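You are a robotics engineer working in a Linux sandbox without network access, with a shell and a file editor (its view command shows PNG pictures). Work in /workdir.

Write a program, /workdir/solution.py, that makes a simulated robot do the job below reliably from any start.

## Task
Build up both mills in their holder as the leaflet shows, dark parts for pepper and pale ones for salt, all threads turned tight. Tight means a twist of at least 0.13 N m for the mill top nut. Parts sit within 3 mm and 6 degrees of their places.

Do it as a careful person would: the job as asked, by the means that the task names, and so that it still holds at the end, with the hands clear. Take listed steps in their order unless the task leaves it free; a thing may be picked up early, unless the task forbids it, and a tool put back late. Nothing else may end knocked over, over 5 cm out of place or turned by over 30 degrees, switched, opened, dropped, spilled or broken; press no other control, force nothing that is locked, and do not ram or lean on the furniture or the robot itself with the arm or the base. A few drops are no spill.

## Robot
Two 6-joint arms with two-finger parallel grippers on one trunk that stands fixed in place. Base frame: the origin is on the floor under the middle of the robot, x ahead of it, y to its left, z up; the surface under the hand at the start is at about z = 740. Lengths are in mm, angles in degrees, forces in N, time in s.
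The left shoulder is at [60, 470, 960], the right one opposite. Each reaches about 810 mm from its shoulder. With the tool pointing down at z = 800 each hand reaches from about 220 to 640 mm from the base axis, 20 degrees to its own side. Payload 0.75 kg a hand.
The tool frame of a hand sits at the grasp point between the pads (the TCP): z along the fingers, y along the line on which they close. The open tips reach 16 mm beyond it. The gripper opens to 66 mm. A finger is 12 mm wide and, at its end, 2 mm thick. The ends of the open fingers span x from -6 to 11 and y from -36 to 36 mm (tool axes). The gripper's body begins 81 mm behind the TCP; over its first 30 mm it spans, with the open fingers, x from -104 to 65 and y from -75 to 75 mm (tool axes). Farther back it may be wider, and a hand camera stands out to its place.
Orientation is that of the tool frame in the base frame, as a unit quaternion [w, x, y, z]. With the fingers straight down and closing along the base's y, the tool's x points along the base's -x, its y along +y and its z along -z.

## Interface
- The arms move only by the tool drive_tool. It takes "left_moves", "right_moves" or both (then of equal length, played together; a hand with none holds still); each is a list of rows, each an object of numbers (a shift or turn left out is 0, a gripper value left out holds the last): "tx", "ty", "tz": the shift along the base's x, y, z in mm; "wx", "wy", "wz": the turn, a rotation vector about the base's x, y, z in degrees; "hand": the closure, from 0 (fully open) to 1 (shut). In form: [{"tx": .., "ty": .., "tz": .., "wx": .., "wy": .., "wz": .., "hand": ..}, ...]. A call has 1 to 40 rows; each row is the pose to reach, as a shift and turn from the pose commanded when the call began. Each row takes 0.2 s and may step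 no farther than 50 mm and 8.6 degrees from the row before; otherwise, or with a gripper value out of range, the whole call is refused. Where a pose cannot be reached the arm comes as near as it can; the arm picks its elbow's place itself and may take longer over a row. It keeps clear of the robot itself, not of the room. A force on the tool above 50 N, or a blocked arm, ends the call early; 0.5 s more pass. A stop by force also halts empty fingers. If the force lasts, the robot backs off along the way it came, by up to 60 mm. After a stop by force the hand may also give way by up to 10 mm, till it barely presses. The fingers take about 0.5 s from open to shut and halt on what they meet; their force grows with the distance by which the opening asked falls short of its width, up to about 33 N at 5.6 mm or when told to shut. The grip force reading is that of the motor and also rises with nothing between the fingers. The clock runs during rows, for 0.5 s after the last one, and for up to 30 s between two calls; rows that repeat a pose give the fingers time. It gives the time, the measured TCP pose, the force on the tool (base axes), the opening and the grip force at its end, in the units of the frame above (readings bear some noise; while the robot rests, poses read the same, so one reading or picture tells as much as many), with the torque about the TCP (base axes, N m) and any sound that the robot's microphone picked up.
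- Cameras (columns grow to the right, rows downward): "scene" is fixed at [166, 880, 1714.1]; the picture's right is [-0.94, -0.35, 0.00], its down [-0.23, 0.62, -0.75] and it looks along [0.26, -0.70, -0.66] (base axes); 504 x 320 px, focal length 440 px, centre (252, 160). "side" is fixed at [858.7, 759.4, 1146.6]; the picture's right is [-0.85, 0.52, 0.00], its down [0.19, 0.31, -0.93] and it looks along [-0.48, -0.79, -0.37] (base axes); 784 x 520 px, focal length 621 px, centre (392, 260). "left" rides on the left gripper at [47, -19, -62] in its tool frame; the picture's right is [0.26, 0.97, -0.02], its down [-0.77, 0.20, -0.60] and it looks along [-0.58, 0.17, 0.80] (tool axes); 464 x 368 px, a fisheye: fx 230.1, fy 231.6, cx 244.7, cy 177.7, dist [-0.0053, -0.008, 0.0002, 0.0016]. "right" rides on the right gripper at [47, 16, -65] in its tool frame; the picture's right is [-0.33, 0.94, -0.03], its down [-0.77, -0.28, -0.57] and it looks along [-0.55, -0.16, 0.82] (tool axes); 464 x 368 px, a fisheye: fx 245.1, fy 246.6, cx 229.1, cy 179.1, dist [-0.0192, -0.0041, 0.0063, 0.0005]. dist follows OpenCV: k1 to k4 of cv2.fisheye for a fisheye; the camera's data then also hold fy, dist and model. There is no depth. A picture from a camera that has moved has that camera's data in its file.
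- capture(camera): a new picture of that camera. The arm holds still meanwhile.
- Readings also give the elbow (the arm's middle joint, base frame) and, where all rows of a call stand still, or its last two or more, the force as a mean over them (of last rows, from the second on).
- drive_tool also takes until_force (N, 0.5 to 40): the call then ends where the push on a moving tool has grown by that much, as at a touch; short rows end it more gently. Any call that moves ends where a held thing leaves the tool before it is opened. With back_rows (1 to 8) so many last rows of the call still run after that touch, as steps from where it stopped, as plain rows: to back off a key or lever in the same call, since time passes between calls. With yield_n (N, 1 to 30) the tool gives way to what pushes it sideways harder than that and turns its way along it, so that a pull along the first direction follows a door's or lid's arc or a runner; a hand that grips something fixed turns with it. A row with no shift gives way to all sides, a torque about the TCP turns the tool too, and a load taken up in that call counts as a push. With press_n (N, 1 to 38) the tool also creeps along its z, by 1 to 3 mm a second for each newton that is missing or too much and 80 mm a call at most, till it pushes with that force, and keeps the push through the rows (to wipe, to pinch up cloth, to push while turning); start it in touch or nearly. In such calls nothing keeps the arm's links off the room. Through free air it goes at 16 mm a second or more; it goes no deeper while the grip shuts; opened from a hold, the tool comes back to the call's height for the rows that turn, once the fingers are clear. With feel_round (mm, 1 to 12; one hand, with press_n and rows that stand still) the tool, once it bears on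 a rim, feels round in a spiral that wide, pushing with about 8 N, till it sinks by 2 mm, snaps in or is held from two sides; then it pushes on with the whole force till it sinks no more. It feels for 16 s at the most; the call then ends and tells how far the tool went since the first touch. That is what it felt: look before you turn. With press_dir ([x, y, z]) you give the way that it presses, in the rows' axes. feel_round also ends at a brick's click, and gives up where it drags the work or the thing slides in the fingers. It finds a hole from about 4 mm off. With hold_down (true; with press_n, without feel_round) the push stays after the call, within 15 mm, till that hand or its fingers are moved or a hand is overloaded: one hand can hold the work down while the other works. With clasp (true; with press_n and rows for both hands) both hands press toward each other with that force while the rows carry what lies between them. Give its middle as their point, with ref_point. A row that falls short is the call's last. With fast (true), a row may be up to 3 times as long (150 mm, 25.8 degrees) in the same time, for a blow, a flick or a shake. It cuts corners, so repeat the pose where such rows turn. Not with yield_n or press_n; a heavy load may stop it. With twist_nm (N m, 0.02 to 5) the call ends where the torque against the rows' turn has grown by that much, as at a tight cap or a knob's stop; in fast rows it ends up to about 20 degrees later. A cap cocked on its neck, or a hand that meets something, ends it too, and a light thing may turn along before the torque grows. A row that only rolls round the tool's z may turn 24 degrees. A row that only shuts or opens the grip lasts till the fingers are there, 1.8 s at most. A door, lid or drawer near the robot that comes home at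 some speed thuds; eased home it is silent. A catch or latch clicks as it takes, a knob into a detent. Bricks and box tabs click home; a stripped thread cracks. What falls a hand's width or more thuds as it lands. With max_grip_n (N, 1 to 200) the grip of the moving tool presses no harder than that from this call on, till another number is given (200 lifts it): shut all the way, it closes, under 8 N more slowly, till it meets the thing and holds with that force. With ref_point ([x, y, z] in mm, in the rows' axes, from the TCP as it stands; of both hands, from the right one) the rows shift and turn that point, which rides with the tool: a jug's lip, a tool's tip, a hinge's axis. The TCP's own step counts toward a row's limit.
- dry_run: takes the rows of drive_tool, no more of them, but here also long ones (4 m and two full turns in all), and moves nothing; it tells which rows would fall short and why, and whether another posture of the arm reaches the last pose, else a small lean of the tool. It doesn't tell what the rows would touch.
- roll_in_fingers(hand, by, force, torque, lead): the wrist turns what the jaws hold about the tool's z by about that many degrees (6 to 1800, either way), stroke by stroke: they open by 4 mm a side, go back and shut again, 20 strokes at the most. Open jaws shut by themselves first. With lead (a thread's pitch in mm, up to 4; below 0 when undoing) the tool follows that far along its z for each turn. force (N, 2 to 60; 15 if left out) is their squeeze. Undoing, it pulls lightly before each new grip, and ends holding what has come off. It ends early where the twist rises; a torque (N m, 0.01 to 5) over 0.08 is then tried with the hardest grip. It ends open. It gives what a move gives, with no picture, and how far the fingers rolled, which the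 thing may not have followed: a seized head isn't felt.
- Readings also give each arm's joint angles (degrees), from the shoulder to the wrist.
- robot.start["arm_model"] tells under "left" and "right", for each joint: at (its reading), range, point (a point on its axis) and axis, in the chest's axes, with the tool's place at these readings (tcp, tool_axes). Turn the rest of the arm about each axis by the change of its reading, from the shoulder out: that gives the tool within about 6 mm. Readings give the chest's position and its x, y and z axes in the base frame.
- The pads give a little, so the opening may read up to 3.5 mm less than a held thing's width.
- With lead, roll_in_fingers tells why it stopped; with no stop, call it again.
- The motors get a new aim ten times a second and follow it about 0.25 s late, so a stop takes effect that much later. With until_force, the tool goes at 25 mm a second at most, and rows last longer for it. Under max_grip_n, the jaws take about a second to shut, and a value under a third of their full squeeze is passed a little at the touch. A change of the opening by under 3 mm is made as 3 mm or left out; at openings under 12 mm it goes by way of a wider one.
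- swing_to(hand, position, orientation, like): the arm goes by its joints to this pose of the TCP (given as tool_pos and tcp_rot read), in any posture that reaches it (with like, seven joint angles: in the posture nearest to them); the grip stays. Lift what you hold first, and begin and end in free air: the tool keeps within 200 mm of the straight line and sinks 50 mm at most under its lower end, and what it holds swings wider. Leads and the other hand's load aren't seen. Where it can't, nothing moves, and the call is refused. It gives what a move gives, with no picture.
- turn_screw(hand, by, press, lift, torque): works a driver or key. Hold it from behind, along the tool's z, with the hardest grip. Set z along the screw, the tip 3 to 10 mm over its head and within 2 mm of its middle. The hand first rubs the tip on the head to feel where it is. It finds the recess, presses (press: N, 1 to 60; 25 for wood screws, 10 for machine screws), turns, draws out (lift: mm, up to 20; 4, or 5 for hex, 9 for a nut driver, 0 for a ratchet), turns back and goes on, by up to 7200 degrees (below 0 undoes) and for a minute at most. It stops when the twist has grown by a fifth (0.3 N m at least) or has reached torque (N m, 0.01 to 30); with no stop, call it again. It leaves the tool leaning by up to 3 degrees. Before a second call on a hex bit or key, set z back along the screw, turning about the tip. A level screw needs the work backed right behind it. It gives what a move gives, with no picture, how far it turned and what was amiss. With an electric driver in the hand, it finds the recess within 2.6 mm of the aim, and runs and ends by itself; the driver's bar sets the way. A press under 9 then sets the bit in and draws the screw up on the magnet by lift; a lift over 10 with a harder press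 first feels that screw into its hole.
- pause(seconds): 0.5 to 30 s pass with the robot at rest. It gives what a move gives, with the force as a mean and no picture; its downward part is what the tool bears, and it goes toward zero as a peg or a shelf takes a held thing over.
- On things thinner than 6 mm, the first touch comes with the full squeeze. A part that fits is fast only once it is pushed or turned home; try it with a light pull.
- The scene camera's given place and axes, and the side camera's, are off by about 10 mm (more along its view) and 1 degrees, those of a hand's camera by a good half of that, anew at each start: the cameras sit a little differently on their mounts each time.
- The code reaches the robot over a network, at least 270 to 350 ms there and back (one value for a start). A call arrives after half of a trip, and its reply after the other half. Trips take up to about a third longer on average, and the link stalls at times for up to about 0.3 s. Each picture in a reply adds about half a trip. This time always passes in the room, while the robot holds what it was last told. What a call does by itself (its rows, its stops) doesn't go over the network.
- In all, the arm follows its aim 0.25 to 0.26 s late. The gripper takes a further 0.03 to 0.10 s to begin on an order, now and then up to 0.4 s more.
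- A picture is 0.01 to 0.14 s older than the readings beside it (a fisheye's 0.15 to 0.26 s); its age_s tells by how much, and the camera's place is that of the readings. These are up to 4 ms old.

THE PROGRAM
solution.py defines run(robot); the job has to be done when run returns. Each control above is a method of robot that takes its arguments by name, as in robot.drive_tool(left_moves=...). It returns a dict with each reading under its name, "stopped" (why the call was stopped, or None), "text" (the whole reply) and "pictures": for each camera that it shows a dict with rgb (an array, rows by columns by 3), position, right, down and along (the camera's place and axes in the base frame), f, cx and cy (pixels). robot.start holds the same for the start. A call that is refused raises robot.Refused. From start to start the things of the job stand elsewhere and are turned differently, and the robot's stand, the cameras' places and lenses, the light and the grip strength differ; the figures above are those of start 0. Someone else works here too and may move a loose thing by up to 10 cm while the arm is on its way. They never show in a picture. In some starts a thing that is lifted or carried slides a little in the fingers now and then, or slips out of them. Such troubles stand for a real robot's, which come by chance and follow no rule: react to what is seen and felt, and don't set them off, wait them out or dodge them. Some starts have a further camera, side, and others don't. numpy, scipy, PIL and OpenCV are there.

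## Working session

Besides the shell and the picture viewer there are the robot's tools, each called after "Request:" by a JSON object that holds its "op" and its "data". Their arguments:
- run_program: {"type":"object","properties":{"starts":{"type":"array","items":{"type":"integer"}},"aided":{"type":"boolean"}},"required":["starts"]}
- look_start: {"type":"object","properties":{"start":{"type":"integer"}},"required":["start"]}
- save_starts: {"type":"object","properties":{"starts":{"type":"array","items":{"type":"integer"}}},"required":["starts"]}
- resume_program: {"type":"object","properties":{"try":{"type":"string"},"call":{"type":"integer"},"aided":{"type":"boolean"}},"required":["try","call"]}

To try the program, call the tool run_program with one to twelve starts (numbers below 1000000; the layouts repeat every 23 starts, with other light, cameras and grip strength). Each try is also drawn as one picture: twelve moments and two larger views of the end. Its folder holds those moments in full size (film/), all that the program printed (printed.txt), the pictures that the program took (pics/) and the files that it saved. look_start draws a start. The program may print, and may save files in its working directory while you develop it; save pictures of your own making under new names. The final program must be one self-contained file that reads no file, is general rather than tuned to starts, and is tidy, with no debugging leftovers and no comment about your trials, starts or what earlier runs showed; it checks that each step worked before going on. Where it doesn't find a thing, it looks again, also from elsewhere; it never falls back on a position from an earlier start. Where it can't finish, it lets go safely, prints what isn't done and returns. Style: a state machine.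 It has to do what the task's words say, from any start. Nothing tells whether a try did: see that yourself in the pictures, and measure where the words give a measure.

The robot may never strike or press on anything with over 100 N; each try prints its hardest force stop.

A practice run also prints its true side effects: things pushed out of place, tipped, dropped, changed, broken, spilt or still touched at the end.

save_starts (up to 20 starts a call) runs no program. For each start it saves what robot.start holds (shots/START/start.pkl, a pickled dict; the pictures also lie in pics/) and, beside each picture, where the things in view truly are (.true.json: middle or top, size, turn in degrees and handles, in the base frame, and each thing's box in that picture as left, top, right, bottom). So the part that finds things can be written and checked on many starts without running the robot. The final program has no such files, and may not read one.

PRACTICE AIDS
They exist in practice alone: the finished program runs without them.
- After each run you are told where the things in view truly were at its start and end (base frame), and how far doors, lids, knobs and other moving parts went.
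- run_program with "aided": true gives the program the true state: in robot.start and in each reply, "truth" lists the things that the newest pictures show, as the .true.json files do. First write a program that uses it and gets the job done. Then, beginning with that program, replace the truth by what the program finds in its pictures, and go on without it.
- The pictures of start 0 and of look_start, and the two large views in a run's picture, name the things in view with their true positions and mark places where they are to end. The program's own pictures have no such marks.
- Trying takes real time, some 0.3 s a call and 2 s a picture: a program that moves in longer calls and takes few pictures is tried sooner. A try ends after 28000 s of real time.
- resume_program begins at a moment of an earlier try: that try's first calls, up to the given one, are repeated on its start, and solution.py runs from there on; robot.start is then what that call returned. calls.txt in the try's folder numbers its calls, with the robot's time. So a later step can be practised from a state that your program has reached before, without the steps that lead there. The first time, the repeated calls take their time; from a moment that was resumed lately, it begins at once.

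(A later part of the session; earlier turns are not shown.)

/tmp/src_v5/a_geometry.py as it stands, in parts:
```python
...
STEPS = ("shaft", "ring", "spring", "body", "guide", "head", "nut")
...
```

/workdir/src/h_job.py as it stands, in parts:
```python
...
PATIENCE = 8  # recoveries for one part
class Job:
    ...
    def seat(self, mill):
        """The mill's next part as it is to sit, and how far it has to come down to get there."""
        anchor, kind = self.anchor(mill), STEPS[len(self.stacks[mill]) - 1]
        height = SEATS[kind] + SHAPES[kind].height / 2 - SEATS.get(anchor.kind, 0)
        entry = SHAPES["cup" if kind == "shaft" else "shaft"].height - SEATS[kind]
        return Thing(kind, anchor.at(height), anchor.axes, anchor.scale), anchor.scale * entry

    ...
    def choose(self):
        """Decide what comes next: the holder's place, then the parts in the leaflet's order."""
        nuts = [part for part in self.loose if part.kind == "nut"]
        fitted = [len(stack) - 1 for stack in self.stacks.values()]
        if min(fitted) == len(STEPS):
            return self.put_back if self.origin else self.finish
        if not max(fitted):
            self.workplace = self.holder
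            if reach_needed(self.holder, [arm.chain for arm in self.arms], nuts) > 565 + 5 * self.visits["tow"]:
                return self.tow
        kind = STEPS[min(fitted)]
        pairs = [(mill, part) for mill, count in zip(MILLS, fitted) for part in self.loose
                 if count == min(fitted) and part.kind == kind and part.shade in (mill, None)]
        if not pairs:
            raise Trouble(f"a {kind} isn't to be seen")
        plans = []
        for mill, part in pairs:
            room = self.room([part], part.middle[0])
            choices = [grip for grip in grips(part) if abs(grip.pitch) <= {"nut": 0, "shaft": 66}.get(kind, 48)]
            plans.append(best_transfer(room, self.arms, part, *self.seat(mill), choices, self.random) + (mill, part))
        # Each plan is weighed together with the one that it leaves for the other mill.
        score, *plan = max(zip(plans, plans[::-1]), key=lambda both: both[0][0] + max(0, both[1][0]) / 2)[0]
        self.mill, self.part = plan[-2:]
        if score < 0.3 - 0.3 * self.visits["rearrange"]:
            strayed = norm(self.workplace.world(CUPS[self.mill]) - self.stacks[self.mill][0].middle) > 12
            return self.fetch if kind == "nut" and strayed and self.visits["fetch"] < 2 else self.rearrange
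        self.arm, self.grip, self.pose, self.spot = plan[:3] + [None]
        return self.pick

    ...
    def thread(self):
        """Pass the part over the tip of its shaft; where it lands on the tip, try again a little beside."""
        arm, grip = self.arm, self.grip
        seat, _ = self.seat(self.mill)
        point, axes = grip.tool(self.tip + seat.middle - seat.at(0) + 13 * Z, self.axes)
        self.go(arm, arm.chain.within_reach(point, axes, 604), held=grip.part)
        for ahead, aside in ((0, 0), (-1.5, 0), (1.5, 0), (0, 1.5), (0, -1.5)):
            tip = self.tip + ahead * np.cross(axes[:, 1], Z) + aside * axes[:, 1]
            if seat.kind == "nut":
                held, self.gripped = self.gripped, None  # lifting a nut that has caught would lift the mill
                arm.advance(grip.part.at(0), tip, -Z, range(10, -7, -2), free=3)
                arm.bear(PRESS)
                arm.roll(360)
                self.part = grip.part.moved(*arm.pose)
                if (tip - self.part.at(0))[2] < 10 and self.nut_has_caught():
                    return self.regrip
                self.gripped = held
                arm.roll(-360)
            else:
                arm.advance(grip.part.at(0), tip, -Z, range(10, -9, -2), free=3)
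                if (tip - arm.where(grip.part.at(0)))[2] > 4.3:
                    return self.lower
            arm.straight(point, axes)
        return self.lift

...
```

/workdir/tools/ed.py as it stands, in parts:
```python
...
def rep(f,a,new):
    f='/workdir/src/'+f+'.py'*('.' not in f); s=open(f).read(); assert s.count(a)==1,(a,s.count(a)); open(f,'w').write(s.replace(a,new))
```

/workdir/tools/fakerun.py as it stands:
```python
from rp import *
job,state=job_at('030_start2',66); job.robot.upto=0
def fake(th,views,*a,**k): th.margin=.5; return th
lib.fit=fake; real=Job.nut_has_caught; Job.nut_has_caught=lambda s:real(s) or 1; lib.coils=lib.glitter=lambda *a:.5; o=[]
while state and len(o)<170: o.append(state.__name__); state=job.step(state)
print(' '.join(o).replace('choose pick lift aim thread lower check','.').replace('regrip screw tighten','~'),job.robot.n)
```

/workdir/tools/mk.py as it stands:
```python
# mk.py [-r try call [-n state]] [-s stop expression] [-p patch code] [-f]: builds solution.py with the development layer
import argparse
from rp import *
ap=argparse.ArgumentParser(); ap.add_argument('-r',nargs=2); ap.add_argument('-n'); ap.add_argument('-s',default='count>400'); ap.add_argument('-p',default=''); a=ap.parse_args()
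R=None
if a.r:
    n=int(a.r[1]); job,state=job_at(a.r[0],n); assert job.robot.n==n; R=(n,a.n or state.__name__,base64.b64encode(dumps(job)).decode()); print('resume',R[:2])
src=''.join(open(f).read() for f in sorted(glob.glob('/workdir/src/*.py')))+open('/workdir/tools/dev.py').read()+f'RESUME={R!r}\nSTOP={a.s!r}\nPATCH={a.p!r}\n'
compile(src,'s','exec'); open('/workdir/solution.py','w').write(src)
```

```bash
cd /workdir; cat src/f_arm.py src/g_plan.py
```

```text
# -------------------------------------------------------------------- arms

BASE = np.eye(6)[0]  # a turn of the first joint alone


class Trouble(Exception):
    """A step didn't work out; the state machine looks again and retries."""


class Arm:
    """Drives one arm along joint paths and keeps track of what it was last told."""

    def __init__(self, robot, side):
        self.robot, self.side, self.chain = robot, side, Chain(side)
        self.mount = read_mount(robot.start, robot.start["pictures"][side], side)
        # How far each joint comes to rest from its command, after falling and after rising.
        self.friction = np.array([[0.1, 2.0, 1.0, 0.2, 0.2, 0.15], [-0.1, 0.3, 0.15, -0.2, -0.15, -0.15]])
        self.home = self.chain.solve(np.array([280, -370 * self.chain.sign, 1000]), attitude(25 * self.chain.sign, 0))
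        self.note(robot.start)
        self.command, self.view = self.q, None
        self.astray = False  # after a stop, the command is known only to a centimetre

    def note(self, reply):
        self.reply = reply
        self.q = self.chain.inverse(*read_pose(reply, self.side))
        self.gap = reply[self.side + "_finger_gap"]

    @property
    def pose(self):
        return self.chain.pose(self.q)

    def where(self, local):
        point, axes = self.pose
        return point + axes @ local

    def lag(self, q):
        """The friction's lags in a posture; those of the shoulder grow with its load."""
        lever = 306 * np.sin(np.radians(q[1] + Chain.BEND)) + 180 * np.sin(np.radians(q[1] + q[2]))
        return self.friction * [1, (40 + max(lever, 120)) / 410, 1, 1, 1, 1]

    def rise(self, height):
        """Go up to this height by an absolute order, so that the command is known again."""
        point, axes = self.pose
        self.command = np.minimum(self.chain.within_reach(np.r_[point[:2], max(point[2], height)], axes), Chain.STOPS - 1)
        self.astray = False
        point, axes = self.chain.forward(self.command)
        x, y, z, w = Rotation.from_matrix(axes).as_quat().tolist()
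        self.note(self.robot.swing_to(hand=self.side, position=point.tolist(), orientation=[w, x, y, z],
                                      like=np.insert(self.command, 2, 0).tolist()))

    def drive(self, path, gap=None, **options):
        """Command joint angles and the fingers' gap, row by row; False where a twist that was asked for ends it."""
        plan = list(zip(np.minimum(path, Chain.STOPS), np.broadcast_to(gap, len(path))))
        for first in range(0, len(plan), 20):
            point, axes = self.chain.forward(self.command)
            rows = []
            for q, gap in plan[first:first + 20]:
                to_point, to_axes = self.chain.forward(q)
                shift = np.r_[to_point - point, turn_vector(to_axes @ axes.T)].round(4).tolist()
                rows.append(dict(zip(("tx", "ty", "tz", "wx", "wy", "wz"), shift)))
                if gap is not None:
                    rows[-1]["hand"] = float(np.clip(1 - gap / 66, 0, 1))
            self.note(self.robot.drive_tool(**{self.side + "_moves": rows}, **options))
            stopped = self.reply["stopped"] or "out of reach" in self.reply["text"] and "a pose was out of reach"
            self.command = q
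            if stopped:
                self.command, self.astray = self.q, True
                if "torque grew" in stopped:
                    return False
                raise Trouble(stopped)
        return True

    def follow(self, waypoints, gap=None, step=30, resting=0.0):
        """Pass through joint waypoints, allowing for friction; a resting hand keeps bearing on what is under it."""
        path, last = [self.command], self.q
        for q in waypoints:
            rising = np.clip(0.5 + 2 * (q - last), resting, 1)
            path += self.chain.between(path[-1], q - (self.lag(q) * [1 - rising, rising]).sum(0), step, 7.8)
            last = q
        self.drive(path[1:] + path[-1:], gap)

    def straight(self, point, axes, step=20):
        start = self.pose[0]
        points = np.linspace(start, point, int(norm(point - start) / step) + 3)[1:]
        self.follow([self.chain.within_reach(p, axes, 604) for p in points])

    def haul(self, poses):
        """Drag a load through tool poses. The first joint is weak: where it trails, the others rock the load loose."""
        for point, axes in poses[1:]:
            out = 22 * heading(bearing(point - self.chain.shoulder))
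            rocking = [self.chain.within_reach(point + way * out, axes, 604) for way in (1, -1, 0)]
            self.follow(rocking[-1:], step=10, resting=0.5)
            for _ in range(4):
                if abs(self.command - self.q)[0] > 5:
                    self.follow(rocking, step=10, resting=0.5)
        trail = (self.command - self.q) * BASE
        self.drive(np.linspace(self.command, self.command - trail + np.clip(2 * trail, -8, 8), 7)[1:])

    def nudge(self, local, way, steps):
        """Move a point of the tool by the command: rows of a shift (x, y, z) and a turn about the vertical.

        The wrist makes the shifts across the way, so that the shoulder and the elbow needn't reverse.
        """
        point, axes = self.chain.forward(self.command)
        aside, lever = heading(self.chain.sign * self.q[0] + 90), local + Chain.HAND * Z
        across, path = np.cross(way, aside), []
        gain = np.cross(aside, axes @ lever) @ across
        for step in steps:
            swing = step[:3] @ across * gain / max(abs(gain), 100) ** 2
            turned = turn(step[3] * Z + np.degrees(swing) * aside) @ axes
            path.append(self.chain.inverse(point + step[:3] + (axes - turned) @ local, turned))
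        return path

    def slack(self, rises):
        """How far the command must go before friction lets the shoulder and the elbow rise, or else fall."""
        falling, rising = self.q - self.command - self.lag(self.q)
        return np.where(rises, np.maximum(rising - 0.1, 0), np.minimum(falling + 0.1, 0)) * [0, 1, 1, 0, 0, 0]

    def advance(self, local, goal, way, stops, leeway=3.0, free=np.inf):
        """Bring a point of the tool along a line to the goal, correcting at stops so far before it.

        Returns False as soon as something holds it back, or aside, by more than the leeway;
        farther than `free` from the goal, that can only be friction.
        """
        ahead, rose = (goal - self.where(local)) @ way, None
        for number, stop in enumerate(stops):
            error = goal - ahead * way - self.where(local)
            shift = (ahead - stop) * way + error * np.clip(norm(error) / 3, 0.6, 0.9)
            path = self.nudge(local, way, np.linspace(0, np.r_[shift, 0], int(norm(shift) / 6) + 2)[1:])
            rises = self.nudge(local, way, [np.r_[way, 0]])[0] > self.command
            self.drive(path + self.slack(rises) * (rises != rose))
            ahead, rose = stop, rises
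            error = goal - stop * way - self.where(local)
            unchecked = number == 0 or stop + error @ way > free
            if max(error @ way, norm(np.cross(error, way)) - 3) > leeway + 3 * unchecked:
                return False
        return True

    def feel_in(self, local, goal, tries=14):
        """Lower a point of the tool to the goal. Where it is held up, jiggle it ever more widely, bearing lightly."""
        height = ordered = self.where(local)[2]
        stuck = 0
        while stuck < (tries if height > goal[2] + 2.5 else 1) and ordered > goal[2] - 0.5:
            error = goal - self.where(local)
            height = min(height, goal[2] - error[2])
            steps = [np.r_[0.4 * error[:2], height - 2.6 - ordered, 0]]
            if height - ordered > 2:
                stuck += 1
                size = 0.5 + 0.14 * stuck
                steps[:0] = [steps[0] + size * np.r_[heading(a), 2.5 * (-1) ** stuck] for a in range(0, 361, 90)]
            self.drive(self.nudge(local, -Z, steps))
            ordered = height - 2.6

    def bear(self, degrees):
        """Order the shoulder so far beyond where it is, and the elbow to match: the hand presses straight down."""
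        elbow = Chain.UPPER * np.sin(np.radians(self.q[1] + Chain.BEND))
        share = 1 - elbow / norm((self.pose[0] - self.chain.shoulder)[:2])
        end = np.r_[self.command[0], self.q[1] + degrees, self.q[2] + degrees * share, self.command[3:]]
        self.drive(np.linspace(self.command, end, 4)[1:])

    def roll(self, by, **options):
        """Turn the last joint alone, about the tool's z, by so much or as far as it goes."""
        end = np.r_[self.command[:5], np.clip(self.command[5] + self.chain.sign * by, -168, 168)]
        return self.drive(np.linspace(self.command, end, int(abs(end - self.command)[5] / 22) + 2)[1:], **options)

    @property
    def twist(self):
        return self.reply[self.side + "_moment"][2]

    def fingers(self, gap, steps=1):
        self.drive([self.command] * (steps + 1), np.r_[np.linspace(self.gap, gap, steps + 1)[1:], gap])

    def look(self):
        picture = self.robot.capture(camera=self.side)["pictures"][self.side]
        self.view = View(picture, self.chain, self.mount, self.gap)
        return self.view


# ---------------------------------------------------------------- planning

# Boxes round a finger (y from its pad) and round the gripper's body and cameras: x, y and z, from and to.
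FINGER_BOXES = np.reshape([(-4, 10, 0, 6, 4, 15.5), (-10, 16, 1, 13, -15, 4),
                           (-17, 22, 3, 20, -35, -15), (-22, 32, 3, 27, -81, -35)], (-1, 3, 2))
BODY_BOXES = np.reshape([(-35, 40, -80, 80, -115, -78), (-45, 45, -45, 45, -240, -110),
                         (-108, -30, -30, 30, -145, -88), (32, 66, -42, 42, -115, -61)], (-1, 3, 2))
CORNERS = np.array(list(itertools.product((0, 1), repeat=3)))
TIPS, NUT_PINCH, CUP_PINCH = np.array([[3, 0, 15.5], [0.5, 0, 12.5], [2, 0, 8]])
TOWING_GAP = 32

# For each kind of part: the heights at which it may be pinched, with its width there, and the best pitch.
PINCHES = {"shaft": ({42: 5, 58: 5}, 42), "ring": ({9: 33}, 25), "spring": ({17: 11}, 30),
           "body": ({86: 47, 52: 42, 14: 47.6}, 10), "guide": ({11: 16.4, 2.5: 35.6}, 10),
           "head": ({15: 46.8}, 10), "nut": ({10: 23.6}, 0)}
# How high each part's base sits over the floor of the cup's socket.
SEATS = {"shaft": 0, "ring": 7, "spring": 20.6, "body": 7, "guide": 101, "head": 107, "nut": 141.3}


class Grip:
    """A way to hold a part; `part` is that part in the tool frame."""

    def __init__(self, thing, height, pitch, spin):
        self.height, self.pitch = height, pitch
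        self.width = PINCHES[thing.kind][0][height] * thing.scale
        self.open = min(66, self.width + 20)
        self.part = Thing(thing.kind, [0, 0, 0], attitude(spin, pitch).T, thing.scale)
        self.part.middle = [3 if pitch else 0, 0, 12] - self.part.at(height)
        self.part.shade, self.part.buried = thing.shade, -np.inf

    def tool(self, middle, axes):
        """The tool's pose when the part has this one."""
        axes = axes @ self.part.axes.T
        return middle - axes @ self.part.middle, axes


class Room:
    """All that a hand must keep clear of: things, other points, the table, the robot, the leaflet and the wall."""

    def __init__(self, table, things, points, farthest):
        self.table, self.back = table, max(650, farthest + 30)
        skins = [thing.world(thing.shape.skin[::1 + len(thing.shape.skin) // 150]) for thing in things]
        self.points = np.concatenate(skins + [points, np.zeros((1, 3))])

    def clearance(self, chain, point, axes, gap, held=None):
        boxes = np.r_[FINGER_BOXES + gap / 2 * Y[:, None], BODY_BOXES]
        corners = boxes[:, np.arange(3), CORNERS]
        x, y, z = np.moveaxis(point + np.stack([corners, corners * [1, -1, 1]], 1) @ axes.T - self.table * Z, -1, 0)
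        free = [8 + z[0].min() * 2, z[1:4].min(), z[4:].min() - 6, (self.back + 0.6 * z - x).min(), 600 + y.min(),
                np.maximum(x - 210, z - 90).min(), np.hypot(x - 40, y).min() - 80]
        wrist = point - chain.HAND * axes[:, 2]
        way = unit(chain.shoulder - wrist)
        free.append(norm(self.points - wrist - np.outer(np.maximum((self.points - wrist) @ way, 0), way)).min() - 45)
        local = (self.points - point) @ axes
        local = local[norm(local + 50 * Z) < 200]
        if held:
            free += [held.distance(local).min(initial=99), held.moved(point, axes).floor - self.table - 20]
        local[:, 1] = abs(local[:, 1])
        free.append(outside(abs(local[:, None] - boxes.mean(2)) - np.ptp(boxes, axis=2) / 2).min(initial=99))
        return min(free)

    def ease(self, chain, poses, gap):
        """How comfortable the worst of these tool poses is, up to 1; not above 0 where one can't be had."""
        slack = min(chain.slack(chain.solve(*pose)) for pose in poses) / 12
        if slack <= 0:
            return slack
        return min(1, slack, min(self.clearance(chain, *pose, gap) for pose in poses) / 10)

    def route(self, chain, start, end, gap, held, random):
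        """A clear joint path. An empty hand goes high; a part that is held upright stays so."""
        ends = [chain.pose(start), chain.pose(end)]
        tight = [(pose[0], self.clearance(chain, *pose, gap, held) - 2) for pose in ends]
        level = held and all(angle(axes @ held.axis, Z) < 25 for _, axes in ends)
        high = 0 if held or abs(end - start).max() < 15 else self.table + 210
        for size in np.linspace(0, 1, 120):
            stops = [start]
            for point, axes in ends:
                point = np.r_[point[:2], max(point[2], high)] + size * (random.normal(0, 50, 3) + random.uniform(0, 300) * Z)
                stops.append(chain.within_reach(point, axes))
            path = [q for a, b in zip(stops, stops[1:] + [end]) for q in chain.between(a, b, 20, 7)]
            poses = [chain.pose(q) for q in path]
            if level:
                poses[:-1] = [(point, turn_onto(axes @ held.axis, Z) @ axes) for point, axes in poses[:-1]]
                path = [chain.solve(*pose) for pose in poses]
            needs = [min([16] + [free + 0.15 * max(0, 1 - 2 * size) * norm(point - at) for at, free in tight]) for point, _ in poses]
            if (abs(np.diff([start] + path, axis=0)).max() < 40 and all(chain.passes(q, 6 if level else 0) for q in path)
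                    and all(self.clearance(chain, *pose, gap, held) > need for pose, need in zip(poses, needs))):
                return path
        raise Trouble("no clear way for the hand")


def spins(thing):
    """The axes of a part, turned all the way round by steps that leave it the same."""
    return [thing.axes @ turn(a * Z) for a in range(0, 360, 60 if thing.kind == "shaft" else 15)]


def ways_to_pick(room, chain, grip, thing):
    """(ease, tool pose) of the ways in which this arm gets this grip."""
    for axes in spins(thing):
        point, axes = grip.tool(thing.middle, axes)
        if abs(axes[2, 1]) < 0.3 and axes[2, 2] < -0.4:
            ease = room.ease(chain, [(point, axes), (point - 40 * axes[:, 2], axes), (point + 20 * Z, axes)], grip.open)
            if ease > 0:
                yield ease, (point, axes)


def ways_to_put(room, chain, grip, seat, entry):
    """(ease, part's axes, drop) of the ways to bring the part down to its seat from `entry` above it."""
    drops = range(6, 70, 12) if entry > 100 and seat.kind in ("ring", "spring") else [0]
    for axes in spins(seat):
        point, tool = grip.tool(seat.middle, axes)
        above = room.ease(chain, [(point + (entry + 12) * Z, tool)], grip.width)
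        for drop in drops if above > 0 else []:
            ease = 2 * room.ease(chain, [(point + drop * Z, tool)], grip.width + 8)
            if ease > 0:
                yield min(above, ease) - drop / 150, axes, drop
                break


def grips(thing):
    """The grips to be tried; fingers that come from one end of a part don't pinch it at the other."""
    pitches, turns = [-30, -15, 0, 10, 20, 30, 36, 42], [0]
    if thing.kind == "shaft":
        pitches, turns = range(30, 61, 6), [0, 15, 30, 45]
    if thing.tilt > 40:
        pitches = range(-174, 181, 6)
    return [Grip(thing, height, pitch, spin) for height, pitch, spin in itertools.product(PINCHES[thing.kind][0], pitches, turns)
            if (height < 0.65 * thing.shape.height if abs(pitch) > 90 else height > 0.2 * thing.shape.height)]


def best_transfer(room, arms, thing, seat, entry, choices, random):
    """The best (score, arm, grip, tool pose) to take a part so that it can be put on this seat."""
    heights, pitch = PINCHES[thing.kind]
    best, seats = (-np.inf,), [seat]
    if seat.kind == "shaft":  # how its six-sided foot is turned shows only once it is held
        seats += [Thing("shaft", seat.middle, seat.axes @ turn(a * Z), seat.scale) for a in (-20, -8, 8, 20, 30)]
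    liked = [(random.normal(0, 0.03) - abs(grip.pitch - pitch) / 100 - 0.2 * list(heights).index(grip.height), arm, grip)
             for arm in arms for grip in choices]
    for liking, arm, grip in sorted(liked, key=lambda entry: -entry[0]):
        picks = list(ways_to_pick(room, arm.chain, grip, thing)) if liking + 2 > best[0] else []
        if picks and any(ways_to_put(room, arm.chain, grip, seat, entry)):
            ease, pose = max(picks, key=lambda pick: pick[0] + random.normal(0, 0.03))
            ease += np.mean([max((way[0] for way in ways_to_put(room, arm.chain, grip, seat, entry)), default=0) for seat in seats])
            best = max(best, (liking + ease, arm, grip, pose), key=lambda entry: entry[0])
    return best


def reach_needed(holder, chains, nuts):
    """How far the arms must reach, fingers down, to put each nut on a mill; both also serve both mills, pitched."""
    cups = [holder.world(cup) for cup in CUPS.values()]
    shoulders = [min((chain.shoulder for chain in chains), key=lambda at: norm(at - nut.middle)) for nut in nuts]
    for_nuts = min(max([0] + [norm((a - b)[:2]) for a, b in zip(shoulders, order)]) for order in (cups, cups[::-1]))
    return max([for_nuts] + [norm((chain.shoulder - cup)[:2]) - 60 for chain in chains for cup in cups])


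def tow_tracks(room, arms, holder, boards, nuts, random):
    """Series of poses that take the holder clear of all else to where both arms work with ease, the best first."""
    obstacles = np.r_[boards, room.points]
    obstacles = obstacles[(holder.distance(obstacles) > 6) & (abs(obstacles[:, 1] - holder.middle[1]) < 330)]
    tracks = []
    for _ in range(300):
        shift = np.r_[[random.uniform(250, 330), random.normal(0, 30)] - holder.middle[:2], 0]
        bend, spin = random.normal(0, [50, 70, 0]), random.uniform(-15, 15)
        track = slide(holder, shift, spin, bend)
        cost = (max(535, reach_needed(track[-1], [arm.chain for arm in arms], nuts)) + 0.2 * abs(spin)
                + 2 * max(0, 205 - track[-1].world(holder.shape.corners)[:, 0].min()) + 0.02 * norm(bend)
                + sum(max(0, 14 - pose.distance(obstacles).min(initial=99)) for pose in track))
        tracks.append((cost, track))
    return [track for _, track in sorted(tracks, key=lambda entry: entry[0])[:5]]


def slide(holder, shift, spin, bend=0):
    return [Thing("holder", holder.middle + t * shift + t * (1 - t) * bend, turn(t * spin * Z) @ holder.axes, holder.scale)
            for t in np.linspace(0, 1, 11)]


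def riding(room, arm, track, point, axes, gap):
    """(merit, arm, poses) of a tool that starts with this pose and goes along with the holder as far as it can."""
    merit, poses = 0, []
    for holder in track:
        pose = holder.world(track[0].local(point)), holder.axes @ track[0].axes.T @ axes
        ease = room.ease(arm.chain, [pose], gap)
        if ease < 0.3:
            break
        merit, poses = merit + ease, poses + [pose]
    return merit, arm, poses


def best_ride(rides):
    merit, *ride = max((ride for ride in rides if len(ride[2]) > 1), key=lambda ride: ride[0], default=[0])
    if not merit:
        raise Trouble("no way to slide the holder")
    return ride


def hold_in_cup(room, arms, tracks):
    """An arm and its tool poses for one of the tracks, with the fingertips in an empty cup."""
    rides = []
    for number, track in enumerate(tracks):
        for pitch, askance, arm, cup in itertools.product(range(0, 37, 6), (0, -30, 30), arms, CUPS.values()):
            axes = attitude(bearing(track[0].world(cup) - arm.chain.shoulder) + askance, pitch)
            merit, *ride = riding(room, arm, track, track[0].world(cup) - axes @ TIPS, axes, TOWING_GAP)
            rides.append((merit * (1 - pitch / 300 - abs(askance) / 1000 - number / 50), *ride))
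    return best_ride(rides)


def hold_round_cup(room, mills, arms, track):
    """An arm and its tool poses for the track, with the fingers round a cup, and that place on the holder."""
    rides = []
    for arm, azimuth, pitch, cup in itertools.product(arms, range(-150, 151, 10), (54, 57), CUPS.values()):
        axes = attitude(azimuth, pitch)
        point = track[0].world(cup + 3 * Z) - axes @ CUP_PINCH
        if mills.ease(arm.chain, [(point - back * axes[:, 2], axes) for back in (12, 50)], 76) > 0.3:
            merit, *ride = riding(room, arm, track, point, axes, 66)
            rides.append((merit * norm(track[-1].world(cup) - track[0].world(cup)), *ride, cup + 3 * Z))
    return best_ride(rides)
```

```bash
cd /workdir; cat src/e_find.py
```

```text
# ---------------------------------------------------------- finding things

class EdgeVolume:
    """The views' edges averaged on a stack of levels: only at its true height does an edge stay sharp."""
    PITCH, RISE, LEVELS = 1.5, 3.0, 44

    def __init__(self, views, table):
        self.table, self.points = table, floor_grid(table, self.PITCH)
        rows, columns = self.points.shape[:2]
        maps = [self.flat_edges(view) for view in views]
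        self.edges = np.zeros((self.LEVELS, 3, rows, columns), np.int8)
        for level in range(self.LEVELS):
            total = np.zeros((rows, columns, 4), np.int16)
            for view, layers in zip(views, maps):
                k = 1 - level * self.RISE / (view.eye[2] - table)
                x, y, _ = (view.eye - self.points[0, 0]) / self.PITCH - k * (len(layers) // 2)
                if k > 0.3:
                    total += cv2.warpAffine(layers, np.array([[k, 0, y], [0, k, x]]), (columns, rows))
            self.edges[level] = np.moveaxis(total[..., :3] / (total[..., 3:] + 1000) * 127, -1, 0).round()

    def flat_edges(self, view):
        """A view laid flat on the table, in thousandths: its edges' directions, its upright edges and its weight."""
        high = view.eye[2] - self.table
        size = (2 * int(1.4 * high / self.PITCH) + 1,) * 2
        rays = np.dstack([*np.indices(size) - size[0] // 2, np.full(size, -high / self.PITCH)])
        uv = view.project(view.eye + rays)
        flat = sample(view.tones, uv)
        slope = cv2.Scharr(flat, -1, 0, 1, scale=1 / 32) + 1j * cv2.Scharr(flat, -1, 1, 0, scale=1 / 32)
        edge = -(slope ** 2).mean(2) / ((abs(slope) ** 2).mean(2) + 25)
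        upright = (edge * np.exp(-2j * np.radians(bearing(rays)))).real
        weight = sample(view.clear, uv) * np.clip(-5 * unit(rays)[..., 2] - 2.9, 0, 1)
        return np.int16(np.dstack([edge.real, edge.imag, upright, np.ones(size)]) * weight[..., None] * 1000)

    def peaks(self, score, most):
        peak = score == cv2.dilate(score, np.ones((13, 13)))
        return np.argwhere(peak)[np.argsort(-score[peak])[:most]]

    def rods(self, most):
        upright = cv2.GaussianBlur(np.sort(self.edges[12:, 2], 0)[:20].mean(0), (0, 0), 1.2)
        return [self.points[i, j] for i, j in self.peaks(upright, most)]

    def search(self, shape, scale, poses, most):
        """The likeliest (middle, axes) of a shape that may lie in any of these (height, axes)."""
        rows, columns = self.points.shape[:2]
        best, which = np.zeros((rows, columns), np.float32), np.zeros((rows, columns), int)
        for number, (height, axes) in enumerate(poses):
            points, tangents = np.concatenate([shape.contour((300 * Z + 110 * heading(a)) @ axes, min(4 + shape.radius / 2, 30))
                                               for a in (0, 120, 240)], 1) @ axes.T
            cells = np.round((scale * points + height * Z) / [self.PITCH, self.PITCH, self.RISE]).astype(int)
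            score = np.zeros_like(best)
            for (i, j, level), way in zip(cells, (tangents[:, 0] + 1j * tangents[:, 1]) ** 2 / len(cells)):
                cos, sin = self.edges[np.clip(level, 0, self.LEVELS - 1), :2,
                                      max(i, 0):rows + min(i, 0), max(j, 0):columns + min(j, 0)]
                score[max(-i, 0):rows - max(i, 0), max(-j, 0):columns - max(j, 0)] += cv2.addWeighted(
                    cos, way.real, sin, way.imag, 0, dtype=cv2.CV_32F)
            which[score > best] = number
            best = np.maximum(best, score)
        return [(self.points[i, j] + poses[which[i, j]][0] * Z, poses[which[i, j]][1]) for i, j in self.peaks(best, most)]


def nearest_views(views, point, most=8):
    return sorted((view for view in views if view.sees(point, 480)), key=lambda view: norm(view.eye - point))[:most]


def find_holder(volume, views, before, parts):
    """The holder with these parts in it, from a pair of its cups or from where it was; it gives the size of all."""
    cups = [middle for middle, _ in volume.search(CUP, 1.01, [(21.5, np.eye(3))], 8)]
    guesses, found = [copy.copy(before)] if before else [], []
    for pepper, salt in itertools.permutations(cups, 2):
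        scale, axes = norm(salt - pepper) / 104.6, turn(bearing(salt - pepper) * Z)
        if 0.9 < scale < 1.12 and (not parts or axes[:, 0] @ before.axes[:, 0] > 0):
            guesses.append(Thing("holder", (pepper + salt) / 2 - axes @ [0, 5.5, 21.5], axes, before.scale if before else scale))
    for holder in guesses:
        near = nearest_views(views, holder.middle, 14)
        others = [part.moved(holder.world(before.local(part.middle)) - part.middle, np.eye(3)) for part in parts]
        if near:
            found.append(fit(holder, near, 3, 0, stretch=0 if before else 0.02, spin=2, others=others))
    return max((holder for holder in found if holder.margin > 0.13), key=lambda holder: holder.margin, default=None)


# The edge margin that a well seen part of each kind has.
TYPICAL = {"shaft": 0.28, "ring": 0.33, "spring": 0.22, "body": 0.24, "guide": 0.3, "head": 0.42, "nut": 0.33}


def glitter(spring, views):
    """How much busier the pictures are along a spring than beside it; its outline alone is faint."""
    scores = []
    for view in views:
        aside = np.outer([-3, 0, 3, -13, -11, 11, 13], unit(np.cross(spring.axis, spring.middle - view.eye)))
        points = np.linspace(spring.at(3), spring.at(25), 12)[:, None] + aside
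        uv = view.project(points)
        across, _ = view.edge_strength(uv, unit(uv[:, 2:3] - uv[:, :1])[..., ::-1] * [1, -1])
        busy = across ** 2 / (across ** 2 + 25) * view.sees(points)
        scores.append(busy[:, :3].mean() - busy[:, 3:].mean())
    return np.mean(scores)


def coils(spring, views):
    """How plainly the stripes of a spring's coils show in close views from the side, up to about 1."""
    heights, scores = np.linspace(-8, 12, 60)[:, None], []
    for view in views:
        front = 5.2 * heading(bearing(spring.local(view.eye)) + np.arange(-50, 51, 20))
        tones = np.diff(sample(view.tones.mean(2), view.project(spring.world(front[:, None] + heights * Z)))) * np.hanning(59)
        scores.append((abs(tones @ np.exp(2j * np.pi * heights[1:] / 3.1)) ** 2).sum() / (tones ** 2 + 0.3).sum() / 20)
    return np.mean(scores)


def cone_margin(shaft, views):
    """How well a shaft's cone shows; any long straight edge would pass for the rod of one that lies."""
    return fit(Thing("cone", shaft.at(10.3), shaft.axes, shaft.scale), views, (1, 1, 3), 0, blurs=(3, 1.5, 0.8)).margin


def bore(nut, views):
    """Above 0 as far as a nut's bore is darker than its collar in the views that face it."""
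    points = np.r_[[nut.at(0)], nut.at(0) + 5 * heading(np.arange(0, 360, 45)) @ nut.axes.T]
    lights = [view.colours(view.project(points))[:, 0] for view in views if angle(nut.middle - view.eye, nut.axis) < 55]
    return sum(np.clip(np.percentile(light[1:], 25) - light[0] - 0.2, -0.2, 0.8) for light in lights) / len(views)


def standout(thing, views):
    """How unlike all the colours round it a thing is, from 0 to 1; a piece of a longer edge or line isn't."""
    skin, scores = thing.world(thing.shape.skin) - thing.middle, []
    for view in views:
        out = heading(np.arange(0, 360, 7.5)) @ turn_onto(Z, view.eye - thing.middle).T
        ring = skin[(skin @ out.T).argmax(0)] + 4 * out
        ring = np.linspace(ring, np.roll(ring, 1, 0), 4, endpoint=False).reshape(-1, 3)
        inner, outer = (sample(view.tones, view.project(thing.middle + points))
                        for points in (0.7 * skin[::1 + len(skin) // 80], ring))
        unlike = norm(inner[:, None] - outer).min(1)
        scores.append((unlike / (unlike + 8)).mean())
    return np.mean(scores)


def likeness(thing, views, table):
    """How much a fitted part looks like one of its kind that rests on the table or on a board, about 1 at best."""
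    like = thing.margin / TYPICAL[thing.kind]
    if thing.kind == "shaft":
        like = min(like, cone_margin(thing, views) / 0.3) if thing.tilt > 40 else like
    elif thing.kind == "spring":
        like = (standout(thing, views) - 0.15) * np.clip(0.65 + 2.6 * glitter(thing, views), 0, 2.2)
    elif thing.kind == "nut":
        like = like * np.clip((standout(thing, views) - 0.25) / 0.35, 0, 1.3) + bore(thing, views)
    else:
        like *= min(1, standout(thing, views) / 0.4)
    afloat = max(0, abs(thing.floor - table - 4) - (12 if 40 < thing.tilt < 150 else 7))
    return like - 0.1 * afloat - thing.tilt / 750


def judge(thing, views, table):
    """How sure a part from the survey is, by its likeness, its colour and its place; it also gets its shade."""
    light, warm, green = thing.colour(views)
    if thing.kind in SHADED:
        thing.shade = "salt" if light > {"ring": -0.06, "head": -0.38}.get(thing.kind, -0.3) else "pepper"
    sure = likeness(thing, views, table) * min(1, 0.4 + 0.15 * len(views))
    if warm + green < -0.22 if thing.kind == "guide" else warm + green > -0.04 and thing.kind not in ("body", "head"):
        sure *= 0.4
    if thing.kind == "shaft":
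        longer = thing.moved(45 * thing.axis, np.eye(3))
        longer.buried = 112
        sure -= 2 * max(0, fit(longer, views, 0, 0, blurs=(0.6,)).margin)
    return sure - 0.004 * max(0, *abs(thing.middle[:2]) - [720, 520])


def ways_to_lie(kind):
    """The axes that a part may have when it has fallen over."""
    tilts = {"shaft": [94], "body": [72, 90, 108], "guide": [20, 128], "head": [20, 90, 165], "nut": [40, 85]}
    bearings = np.arange(0, 360, min(30, 500 / SHAPES[kind].height))
    ways = [turn(tilt * heading(a)) for tilt in tilts.get(kind, [20, 90]) for a in bearings]
    return ways + [turn(180 * X)] * (kind != "spring")


def guesses_at(volume, kind, scale, fallen):
    """Guesses at parts of one kind, standing or else lying any way."""
    shape, ways = SHAPES[kind], ways_to_lie(kind) if fallen else [np.eye(3)]
    if kind == "shaft" and not fallen:
        guesses = [(foot + (base + 75.5) * scale * Z, ways[0]) for foot in volume.rods(12) for base in (0, 7.7)]
    else:
        poses = [(scale * shape.depth(axes[:, 2]) + base, axes) for axes in ways for base in (0, 4, 8)]
        guesses = volume.search(shape, scale, poses, 150 if kind in SMALL else 16)
    if fallen and kind != "spring":
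        guesses = [(middle, axes @ turn(a * X)) for middle, axes in guesses for a in (0, 180)]
    return [Thing(kind, middle, axes, scale) for middle, axes in guesses]


def weigh(guesses, views, table):
    """These guesses, fitted to the nearest views and judged."""
    for guess in guesses:
        near = nearest_views(views, guess.middle)
        if len(near) > 1:
            tilt = 12 if guess.tilt > 10 or guess.kind in SQUAT else 3
            thing = fit(Thing(guess.kind, guess.middle, guess.axes, guess.scale), near, 4, tilt, blurs=(3, 2, 1.4, 1, 0.6))
            if thing.tilt < min(20, 140 / thing.shape.radius):
                thing = fit(Thing(thing.kind, thing.middle, np.eye(3), thing.scale), near, 2, 0, blurs=(1, 0.6))
            thing.sure = judge(thing, near, table)
            yield thing


def overlap(a, b):
    return min(a.distance(b.world(b.shape.skin)).min(), a.distance(b.middle), norm(a.middle - b.middle) - 19) < -4


def find_parts(volume, views, wanted, known, barred, before, decoys):
    """The wanted parts (kind, shade) that are seen beside the known things and away from the barred points.

    Where parts were before is tried first; a part counts less at a decoy (kind, place).
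    """
    def possible(thing, others):
        allowed = thing.kind == "body" or norm((barred - thing.middle) * [1, 1, 0.5]).min() > 15
        return allowed and all(other.distance(thing.middle) > 3 for other in others)

    def rank(thing):
        doubts = sum(kind == thing.kind and norm(place - thing.middle) < 15 for kind, place in decoys)
        return 0.3 * doubts - thing.sure * (0.55 if thing.kind in SMALL else 1)  # small outlines also fit into large parts

    pool, doubtful, found = list(weigh(before, views, volume.table)), wanted, []
    for fallen, small in itertools.product((False, True), repeat=2):
        taken = known + [part for part in found if small and part.kind not in SMALL]
        for kind in {kind for kind, _ in doubtful if small == (kind in SMALL)}:
            guesses = [guess for guess in guesses_at(volume, kind, known[0].scale, fallen) if possible(guess, taken)]
            pool += weigh(guesses[:24], views, volume.table)
        found, missing, doubtful = [], list(wanted), list(wanted)
        for thing in sorted(pool, key=rank):
            name = thing.kind, thing.shade
            if (thing.sure > 0.25 and name in missing and possible(thing, [])
                    and not any(overlap(other, thing) for other in known + found)):
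                found.append(thing)
                missing.remove(name)
                if thing.sure > 0.6:
                    doubtful.remove(name)
    return found


def find_boards(volume, views, scale):
    """Points of the two parts boards, and the middles of the rims of the sockets that stand on them."""
    boards = []
    for middle, axes in volume.search(SHAPES["board"], scale, [(0, turn(a * Z)) for a in np.arange(-45, 45, 1.5)], 8):
        if len(boards) < 2 and all(norm(middle - board.middle) > 200 for board in boards):
            boards.append(fit(Thing("board", middle, axes, scale), views, 3, 0, spin=2))
    boards.sort(key=lambda board: board.middle[1])
    grid = np.array(list(itertools.product(range(-110, 111, 10), range(-110, 111, 10), [6])))
    return (np.concatenate([board.world(grid) for board in boards]),
            [board.world(np.array([74.5, 66.3 * side, 22])) for board, side in zip(boards, (1, -1))])


def find_surroundings(views, table):
    """Points on the leaflet, a rectangle less warm in colour than the wood round it, and over the red stand with its posts."""
    points = floor_grid(table, 8)
    seen = [np.ma.array(view.colours(view.project(points)), mask=np.dstack([~view.sees(points, 480)] * 3)) for view in views]
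    _, warm, green = np.moveaxis(np.ma.median(np.ma.array(seen), 0).filled(0), -1, 0)

    def beyond(middle, yaw):
        return outside(abs((points - middle) @ turn(yaw * Z))[..., :2] - [70, 216])

    behind, guesses = (points[..., 0] > 700) & (abs(points[..., 1]) < 300), []
    for yaw in range(-16, 17, 2):
        outer, inner = (abs(beyond(points[30, 36], yaw)[:61, :73] - side) < 12 for side in (12, -12))
        contrast = cv2.filter2D(warm, -1, outer / outer.sum() - inner / inner.sum(), borderType=cv2.BORDER_REPLICATE) * behind
        guesses.append((contrast.max(), yaw, points.reshape(-1, 3)[contrast.argmax()]))
    _, yaw, middle = max(guesses)
    red = warm / 2 - green
    stand = points[::2, ::2][cv2.erode(np.uint8(red > np.median(red) + 0.25), np.ones((5, 5)))[::2, ::2] > 0]
    return points[beyond(middle, yaw) < -12] + 12 * Z, np.concatenate([stand + height * Z for height in range(20, 240, 40)])


def best_fit(guesses, views, *spread, **options):
    return max((fit(copy.copy(guess), views, *spread, **options) for guess in guesses), key=lambda thing: thing.margin)
```

```bash
cd /workdir/tools; sed -i 's/lib.coils=lib.glitter=lambda \*a:.5/lib.coils=lib.glitter=lambda *a:.5; lib.likeness=lambda *a:.8/' fakerun.py; cat build.sh; cat rp.py | head -60; time python3 fakerun.py
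```

```text
#!/bin/bash
# build.sh [extra file]: concatenates the source parts into solution.py
cat /workdir/src/*.py "$@" > /workdir/solution.py
# replay of recorded tries, and a kinematic stand-in for the robot
from lib import *
import lib
exec(open('/workdir/tools/dev.py').read(),lib.__dict__); from lib import *
def items(f):
    f=open(f,'rb')
    while True:
        try: yield pickle.load(f)
        except EOFError: return
def folder(t): return glob.glob(f'/workdir/runs/*{t}')[-1]
def decode(r):
    if r.get('pictures'): r={**r,'pictures':{k:{**p,'rgb':cv2.imdecode(p['rgb'],1)} for k,p in r['pictures'].items()}}
    return r
START=decode(next(items(folder('021_start5')+'/calls.pkl'))[3])
class Replay:
    class Refused(Exception): pass
    def __init__(s,t,n=0,upto=1e9):
        s.C={c[0]:c for c in items(folder(t)+'/calls.pkl')}; s.n=n; s.start=decode(s.C[min(s.C)][3]); s.upto=upto; s.st=None; s.pic={}
    def __getattr__(s,name):
        def call(**kw):
            s.n+=1
            if s.n in s.C and s.n<=s.upto and s.C[s.n][1]==name: return decode(s.C[s.n][3])
            s.upto=0; job=s.job; r={'stopped':'torque grew' if 'twist_nm' in kw and job.strokes>1 else None,'text':''}
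            for a in job.arms:
                p,A=a.chain.forward(a.q); gap=a.gap
                if a.side+'_moves' in kw:
                    p,A=a.chain.forward(a.command); rows=kw[a.side+'_moves']; m=rows[-1]; v=np.array([[x[k] for k in('tx','ty','tz','wx','wy','wz')] for x in rows])
                    assert norm(np.diff(np.r_[v[:1]*0,v],axis=0)[:,:3]).max()<50
                    c=a.chain.inverse(p+v[-1,:3],turn(v[-1,3:])@A); p,A=a.chain.forward(np.clip(a.q,c+a.lag(c)[1],c+a.lag(c)[0]))
                    if 'hand' in m: gap=(job.grip.width-.7 if job.release!=66 else 47) if m['hand']==1 else 44 if m['hand']==0 and not v.any() else 66-66*m['hand']
                if kw.get('hand')==a.side: p,A=a.chain.forward(a.command)
                x,y,z,w=Rotation.from_matrix(A).as_quat(); r.update({a.side+'_moment':[0,0,.3],a.side+'_tool_pos':p,a.side+'_tcp_rot':[w,x,y,z],a.side+'_finger_gap':gap})
                if kw.get('camera')==a.side:
                    pic=START['pictures'][a.side]; B=A@a.mount[1]
                    r['pictures']={a.side:{**pic,'position':p+A@a.mount[0],'right':B[:,0],'down':B[:,1],'along':B[:,2]}}
            return r
        return call
def job_at(t,n,k=0):
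    """The job as it was at the last state change up to call n."""
    S=[e for e in items(folder(t)+'/states.pkl') if e[0]<=n]; m,name,b=[e for e in S if e[0]==S[-1][0]][k]; R=Replay(t,m); job=R.job=refresh(loads(b,R),START); return job,getattr(job,name)
def view_at(job,n):
    C=job.robot.C; side=C[n][2]['camera']; a=[a for a in job.arms if a.side==side][0]
    gap=next(C[i][3][side+'_finger_gap'] for i in range(n,-1,-1) if side+'_finger_gap' in C[i][3])
    v=View(decode(C[n][3])['pictures'][side],a.chain,a.mount,gap); v.truth=C[n][3].get('truth'); v.n=n; return v
def captures(job,a,b): return [n for n,c in job.robot.C.items() if a<=n<=b and c[1]=='capture']
def moves(t):
    """(n, side, commands of the rows, q before, q after) of all drive calls."""
    S={e[0]:e[2] for e in items(folder(t)+'/states.pkl')}; out=[]; cmd={}; q={}
    for n,name,kw,r in items(folder(t)+'/calls.pkl'):
        for side in('left','right'):
            ch=Chain(side)
            if side+'_tool_pos' not in r: continue
            q1=ch.inverse(*read_pose(r,side))
            if name=='swing_to' and kw['hand']==side: cmd[side]=np.delete(kw['like'],2)
            if side+'_moves' in kw:
                p,A=ch.forward(cmd[side]); cs=np.array([cmd[side]]+[ch.inverse(p+[m['tx'],m['ty'],m['tz']],turn([m['wx'],m['wy'],m['wz']])@A) for m in kw[side+'_moves']]); cmd[side]=cs[-1]; out.append((n,side,cs,q[side],q1))
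            q[side]=q1
        if n in S: cmd={a.side:a.command for a in loads(S[n],None).arms}
    return out
def survey_at(t,n):
tow: the fingers aren't in the cup
tow: the fingers aren't in the cup
tow: the fingers aren't in the cup
tow: the fingers aren't in the cup
tow: the fingers aren't in the cup
tow: the fingers aren't in the cup
tow: the fingers aren't in the cup
tow: the fingers aren't in the cup
tow: the fingers aren't in the cup
pepper mill: not done, still to be fitted: shaft, ring, spring, body, guide, head, nut
salt mill: not done, still to be fitted: shaft, ring, spring, body, guide, head, nut
not done: the holder is still 0 mm from its old place
choose tow recover start survey choose tow recover start survey choose tow recover start survey choose tow recover start survey choose tow recover start survey choose tow recover start survey choose tow recover start survey choose tow recover start survey choose tow recover finish 705
real	3m58.209s
user	4m11.171s
sys	0m5.413s
```

```bash
cd /workdir/tools; sed -i "s/44 if m\['hand'\]==0 and not v.any()/44 if m['hand']<0.1 and len(rows)>5 and not v.any()/" rp.py; time python3 fakerun.py; cat ed.py; cat py
```

```text
choose tow choose pick lift aim lower check choose pick lift aim lower check . . . . . . . . . . choose pick lift aim thread lift aim thread lift aim thread lift put_aside choose pick lift aim thread lift aim thread lift aim thread lift put_aside choose pick lift aim thread lift aim thread lift aim thread lift put_aside choose pick lift aim thread lift aim thread lift aim thread lift put_aside choose pick lift aim thread lift aim thread lift aim thread lift put_aside choose pick lift aim thread lift aim thread lift aim thread lift put_aside choose pick lift aim thread lift aim thread 2236
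def sub(f,a,b,new):
    f='/workdir/src/'+f+'.py'*('.' not in f); s=open(f).read(); assert s.count(a)==1,(a,s.count(a)); i=s.index(a); j=s.index(b,i+1) if b else len(s); open(f,'w').write(s[:i]+new+s[j:])
def rep(f,a,new):
    f='/workdir/src/'+f+'.py'*('.' not in f); s=open(f).read(); assert s.count(a)==1,(a,s.count(a)); open(f,'w').write(s.replace(a,new))
#!/bin/bash
# runs a script from stdin with the replay tools loaded; a stale picture is removed first
rm -f /workdir/view/a.png; cd /workdir/tools; (echo "from rp import *"; cat) | OMP_NUM_THREADS=1 OPENBLAS_NUM_THREADS=1 python3 - "$@"
real	0m29.132s
user	0m28.613s
sys	0m0.208s
```

```bash
cd /workdir/tools; cat thr.py; ls /tmp/lg | head -40; python3 thr.py '03[58]*' | tail -30
```

```text
import glob,re,collections,sys
C=collections.Counter()
for f in sorted(glob.glob('/tmp/lg/'+sys.argv[1])):
    t=0
    for l in open(f):
        w=l.split()
        if len(w)>5 and w[1]=='pick' and w[2].isdigit(): k=w[5]
        if len(w)>2 and w[1]=='thread' and w[2].isdigit(): t=1; A=[]; n=w[0]; continue
        if t and w and w[0]=='adv': A.append(l)
        if t and len(w)>2 and w[1] in('lower','lift','regrip','recover') and w[2].isdigit():
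            t=0; A=[a for a in A if a.count('(')>2 or 'False' in a]; C[k,len(A),w[1]]+=1
            if len(A)>1: print(f.split('/')[3],n,k,w[1],[re.sub(' +',' ',a[a.rindex('('):].strip()) for a in A])
for k in sorted(C): print(k,C[k],end='; ')
032_start10
032_start13
032_start17
032_start23
032_start7
032_start8
032_start9
033_start23
034_start23
035_start11
035_start12
035_start14
035_start17
035_start23
035_start5
035_start6
035_start9
036_start17
037_start17
038_start10
038_start11
038_start13
038_start16
038_start18
038_start19
038_start7
038_start8
035_start12 477 guide lower ['(-0.7 1.0 9.7)', '(0.6 0.0 -6.1)']
035_start14 550 guide lower ['(0.3 -0.7 3.6)', '(-0.4 -0.3 10.3)', '(0.8 -1.0 5.6)', '(-0.1 0.5 -10.4)']
035_start23 561 guide lower ['(0.6 1.1 5.4)', '(0.3 -0.4 -8.1)']
035_start5 272 spring lower ['(0.7 -0.5 -2.8)', '(-0.0 -0.1 9.8)', '(0.6 -1.2 5.1)', '(0.4 -0.2 -8.0)']
035_start5 579 head lower ['(-1.5 0.6 11.0)', '(-0.4 1.0 -10.6)']
035_start5 626 head lower ['(-0.2 1.3 6.0)', '(-0.0 -0.2 -8.2)']
035_start6 504 body lower ['(1.7 0.7 -0.0)', '(-0.4 -0.4 -9.8)']
035_start6 653 head lower ['(1.4 2.8 7.5)', '(0.4 -0.1 -8.4)']
035_start9 480 guide lower ['(-0.6 -0.8 9.5)', '(0.1 0.6 -7.3)']
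038_start10 234 ring lower ['(1.6 0.5 7.1)', '(0.3 0.2 -7.0)']
038_start10 287 spring lower ['(2.2 2.7 -3.5)', '(-0.3 0.1 -8.8)']
038_start10 483 spring lower ['(0.8 -1.5 -0.0)', '(0.7 0.5 -7.5)']
038_start11 308 spring lower ['(0.7 -2.5 -0.9)', '(-0.5 -1.5 -0.7)', '(0.4 0.3 -7.2)']
038_start18 721 head lower ['(1.1 0.5 6.3)', '(-0.5 1.4 5.6)', '(0.3 -0.0 -8.8)']
038_start7 426 spring lower ['(1.5 -1.8 -0.2)', '(2.0 -2.5 -0.1)', '(-0.4 -0.1 -7.9)']
038_start7 463 spring lift ['(1.8 -2.0 -0.0)', '(1.5 -2.7 0.1)', '(1.5 -1.8 -0.4)', '(0.8 -1.5 -0.1)', '(1.7 -3.5 0.1)']
038_start7 515 spring lower ['(0.1 -0.2 -0.1)', '(-0.4 -2.4 0.2)', '(0.3 -0.2 -8.4)']
038_start7 908 head lower ['(0.1 0.5 5.5)', '(-0.5 0.1 -7.6)']
038_start8 183 ring lower ['(0.7 -1.1 7.5)', '(-0.2 1.1 -9.3)']
038_start8 798 head lower ['(-0.4 -0.4 7.1)', '(-0.0 -0.6 -6.1)']
('body', 1, 'lower') 26; ('body', 2, 'lower') 1; ('guide', 1, 'lower') 22; ('guide', 2, 'lower') 3; ('guide', 4, 'lower') 1; ('head', 1, 'lower') 20; ('head', 2, 'lower') 5; ('head', 3, 'lower') 1; ('nut', 1, 'regrip') 23; ('ring', 1, 'lower') 29; ('ring', 2, 'lower') 2; ('spring', 1, 'lower') 29; ('spring', 2, 'lower') 2; ('spring', 3, 'lower') 3; ('spring', 4, 'lower') 1; ('spring', 5, 'lift') 1; 
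```

```bash
cd /workdir/tools; python3 - <<'E'
from ed import *
rep('h_job','''        for ahead, aside in ((0, 0), (-1.5, 0), (1.5, 0), (0, 1.5), (0, -1.5)):
            tip = self.tip + ahead * np.cross(axes[:, 1], Z) + aside * axes[:, 1]
''','''        short = 0 if seat.kind == "nut" else 0.6
        for ahead, aside in ((0, 0), (-1.5, 0), (1.5, 0), (0, 1.5), (0, -1.5)):
            tip = self.tip + (ahead - short) * np.cross(axes[:, 1], Z) + aside * axes[:, 1]
''')
rep('h_job','''        if min(fitted) == len(STEPS):
            return self.put_back''','''        if min(fitted) == len(STEPS) or self.visits["pick"] > 2 * PATIENCE:
            return self.put_back''')
E
rm -rf /tmp/src_v6; cp -r /workdir/src /tmp/src_v6; python3 mk.py -s 'count>300 or job.visits["recover"]>3'
```

```text
(no output)
```

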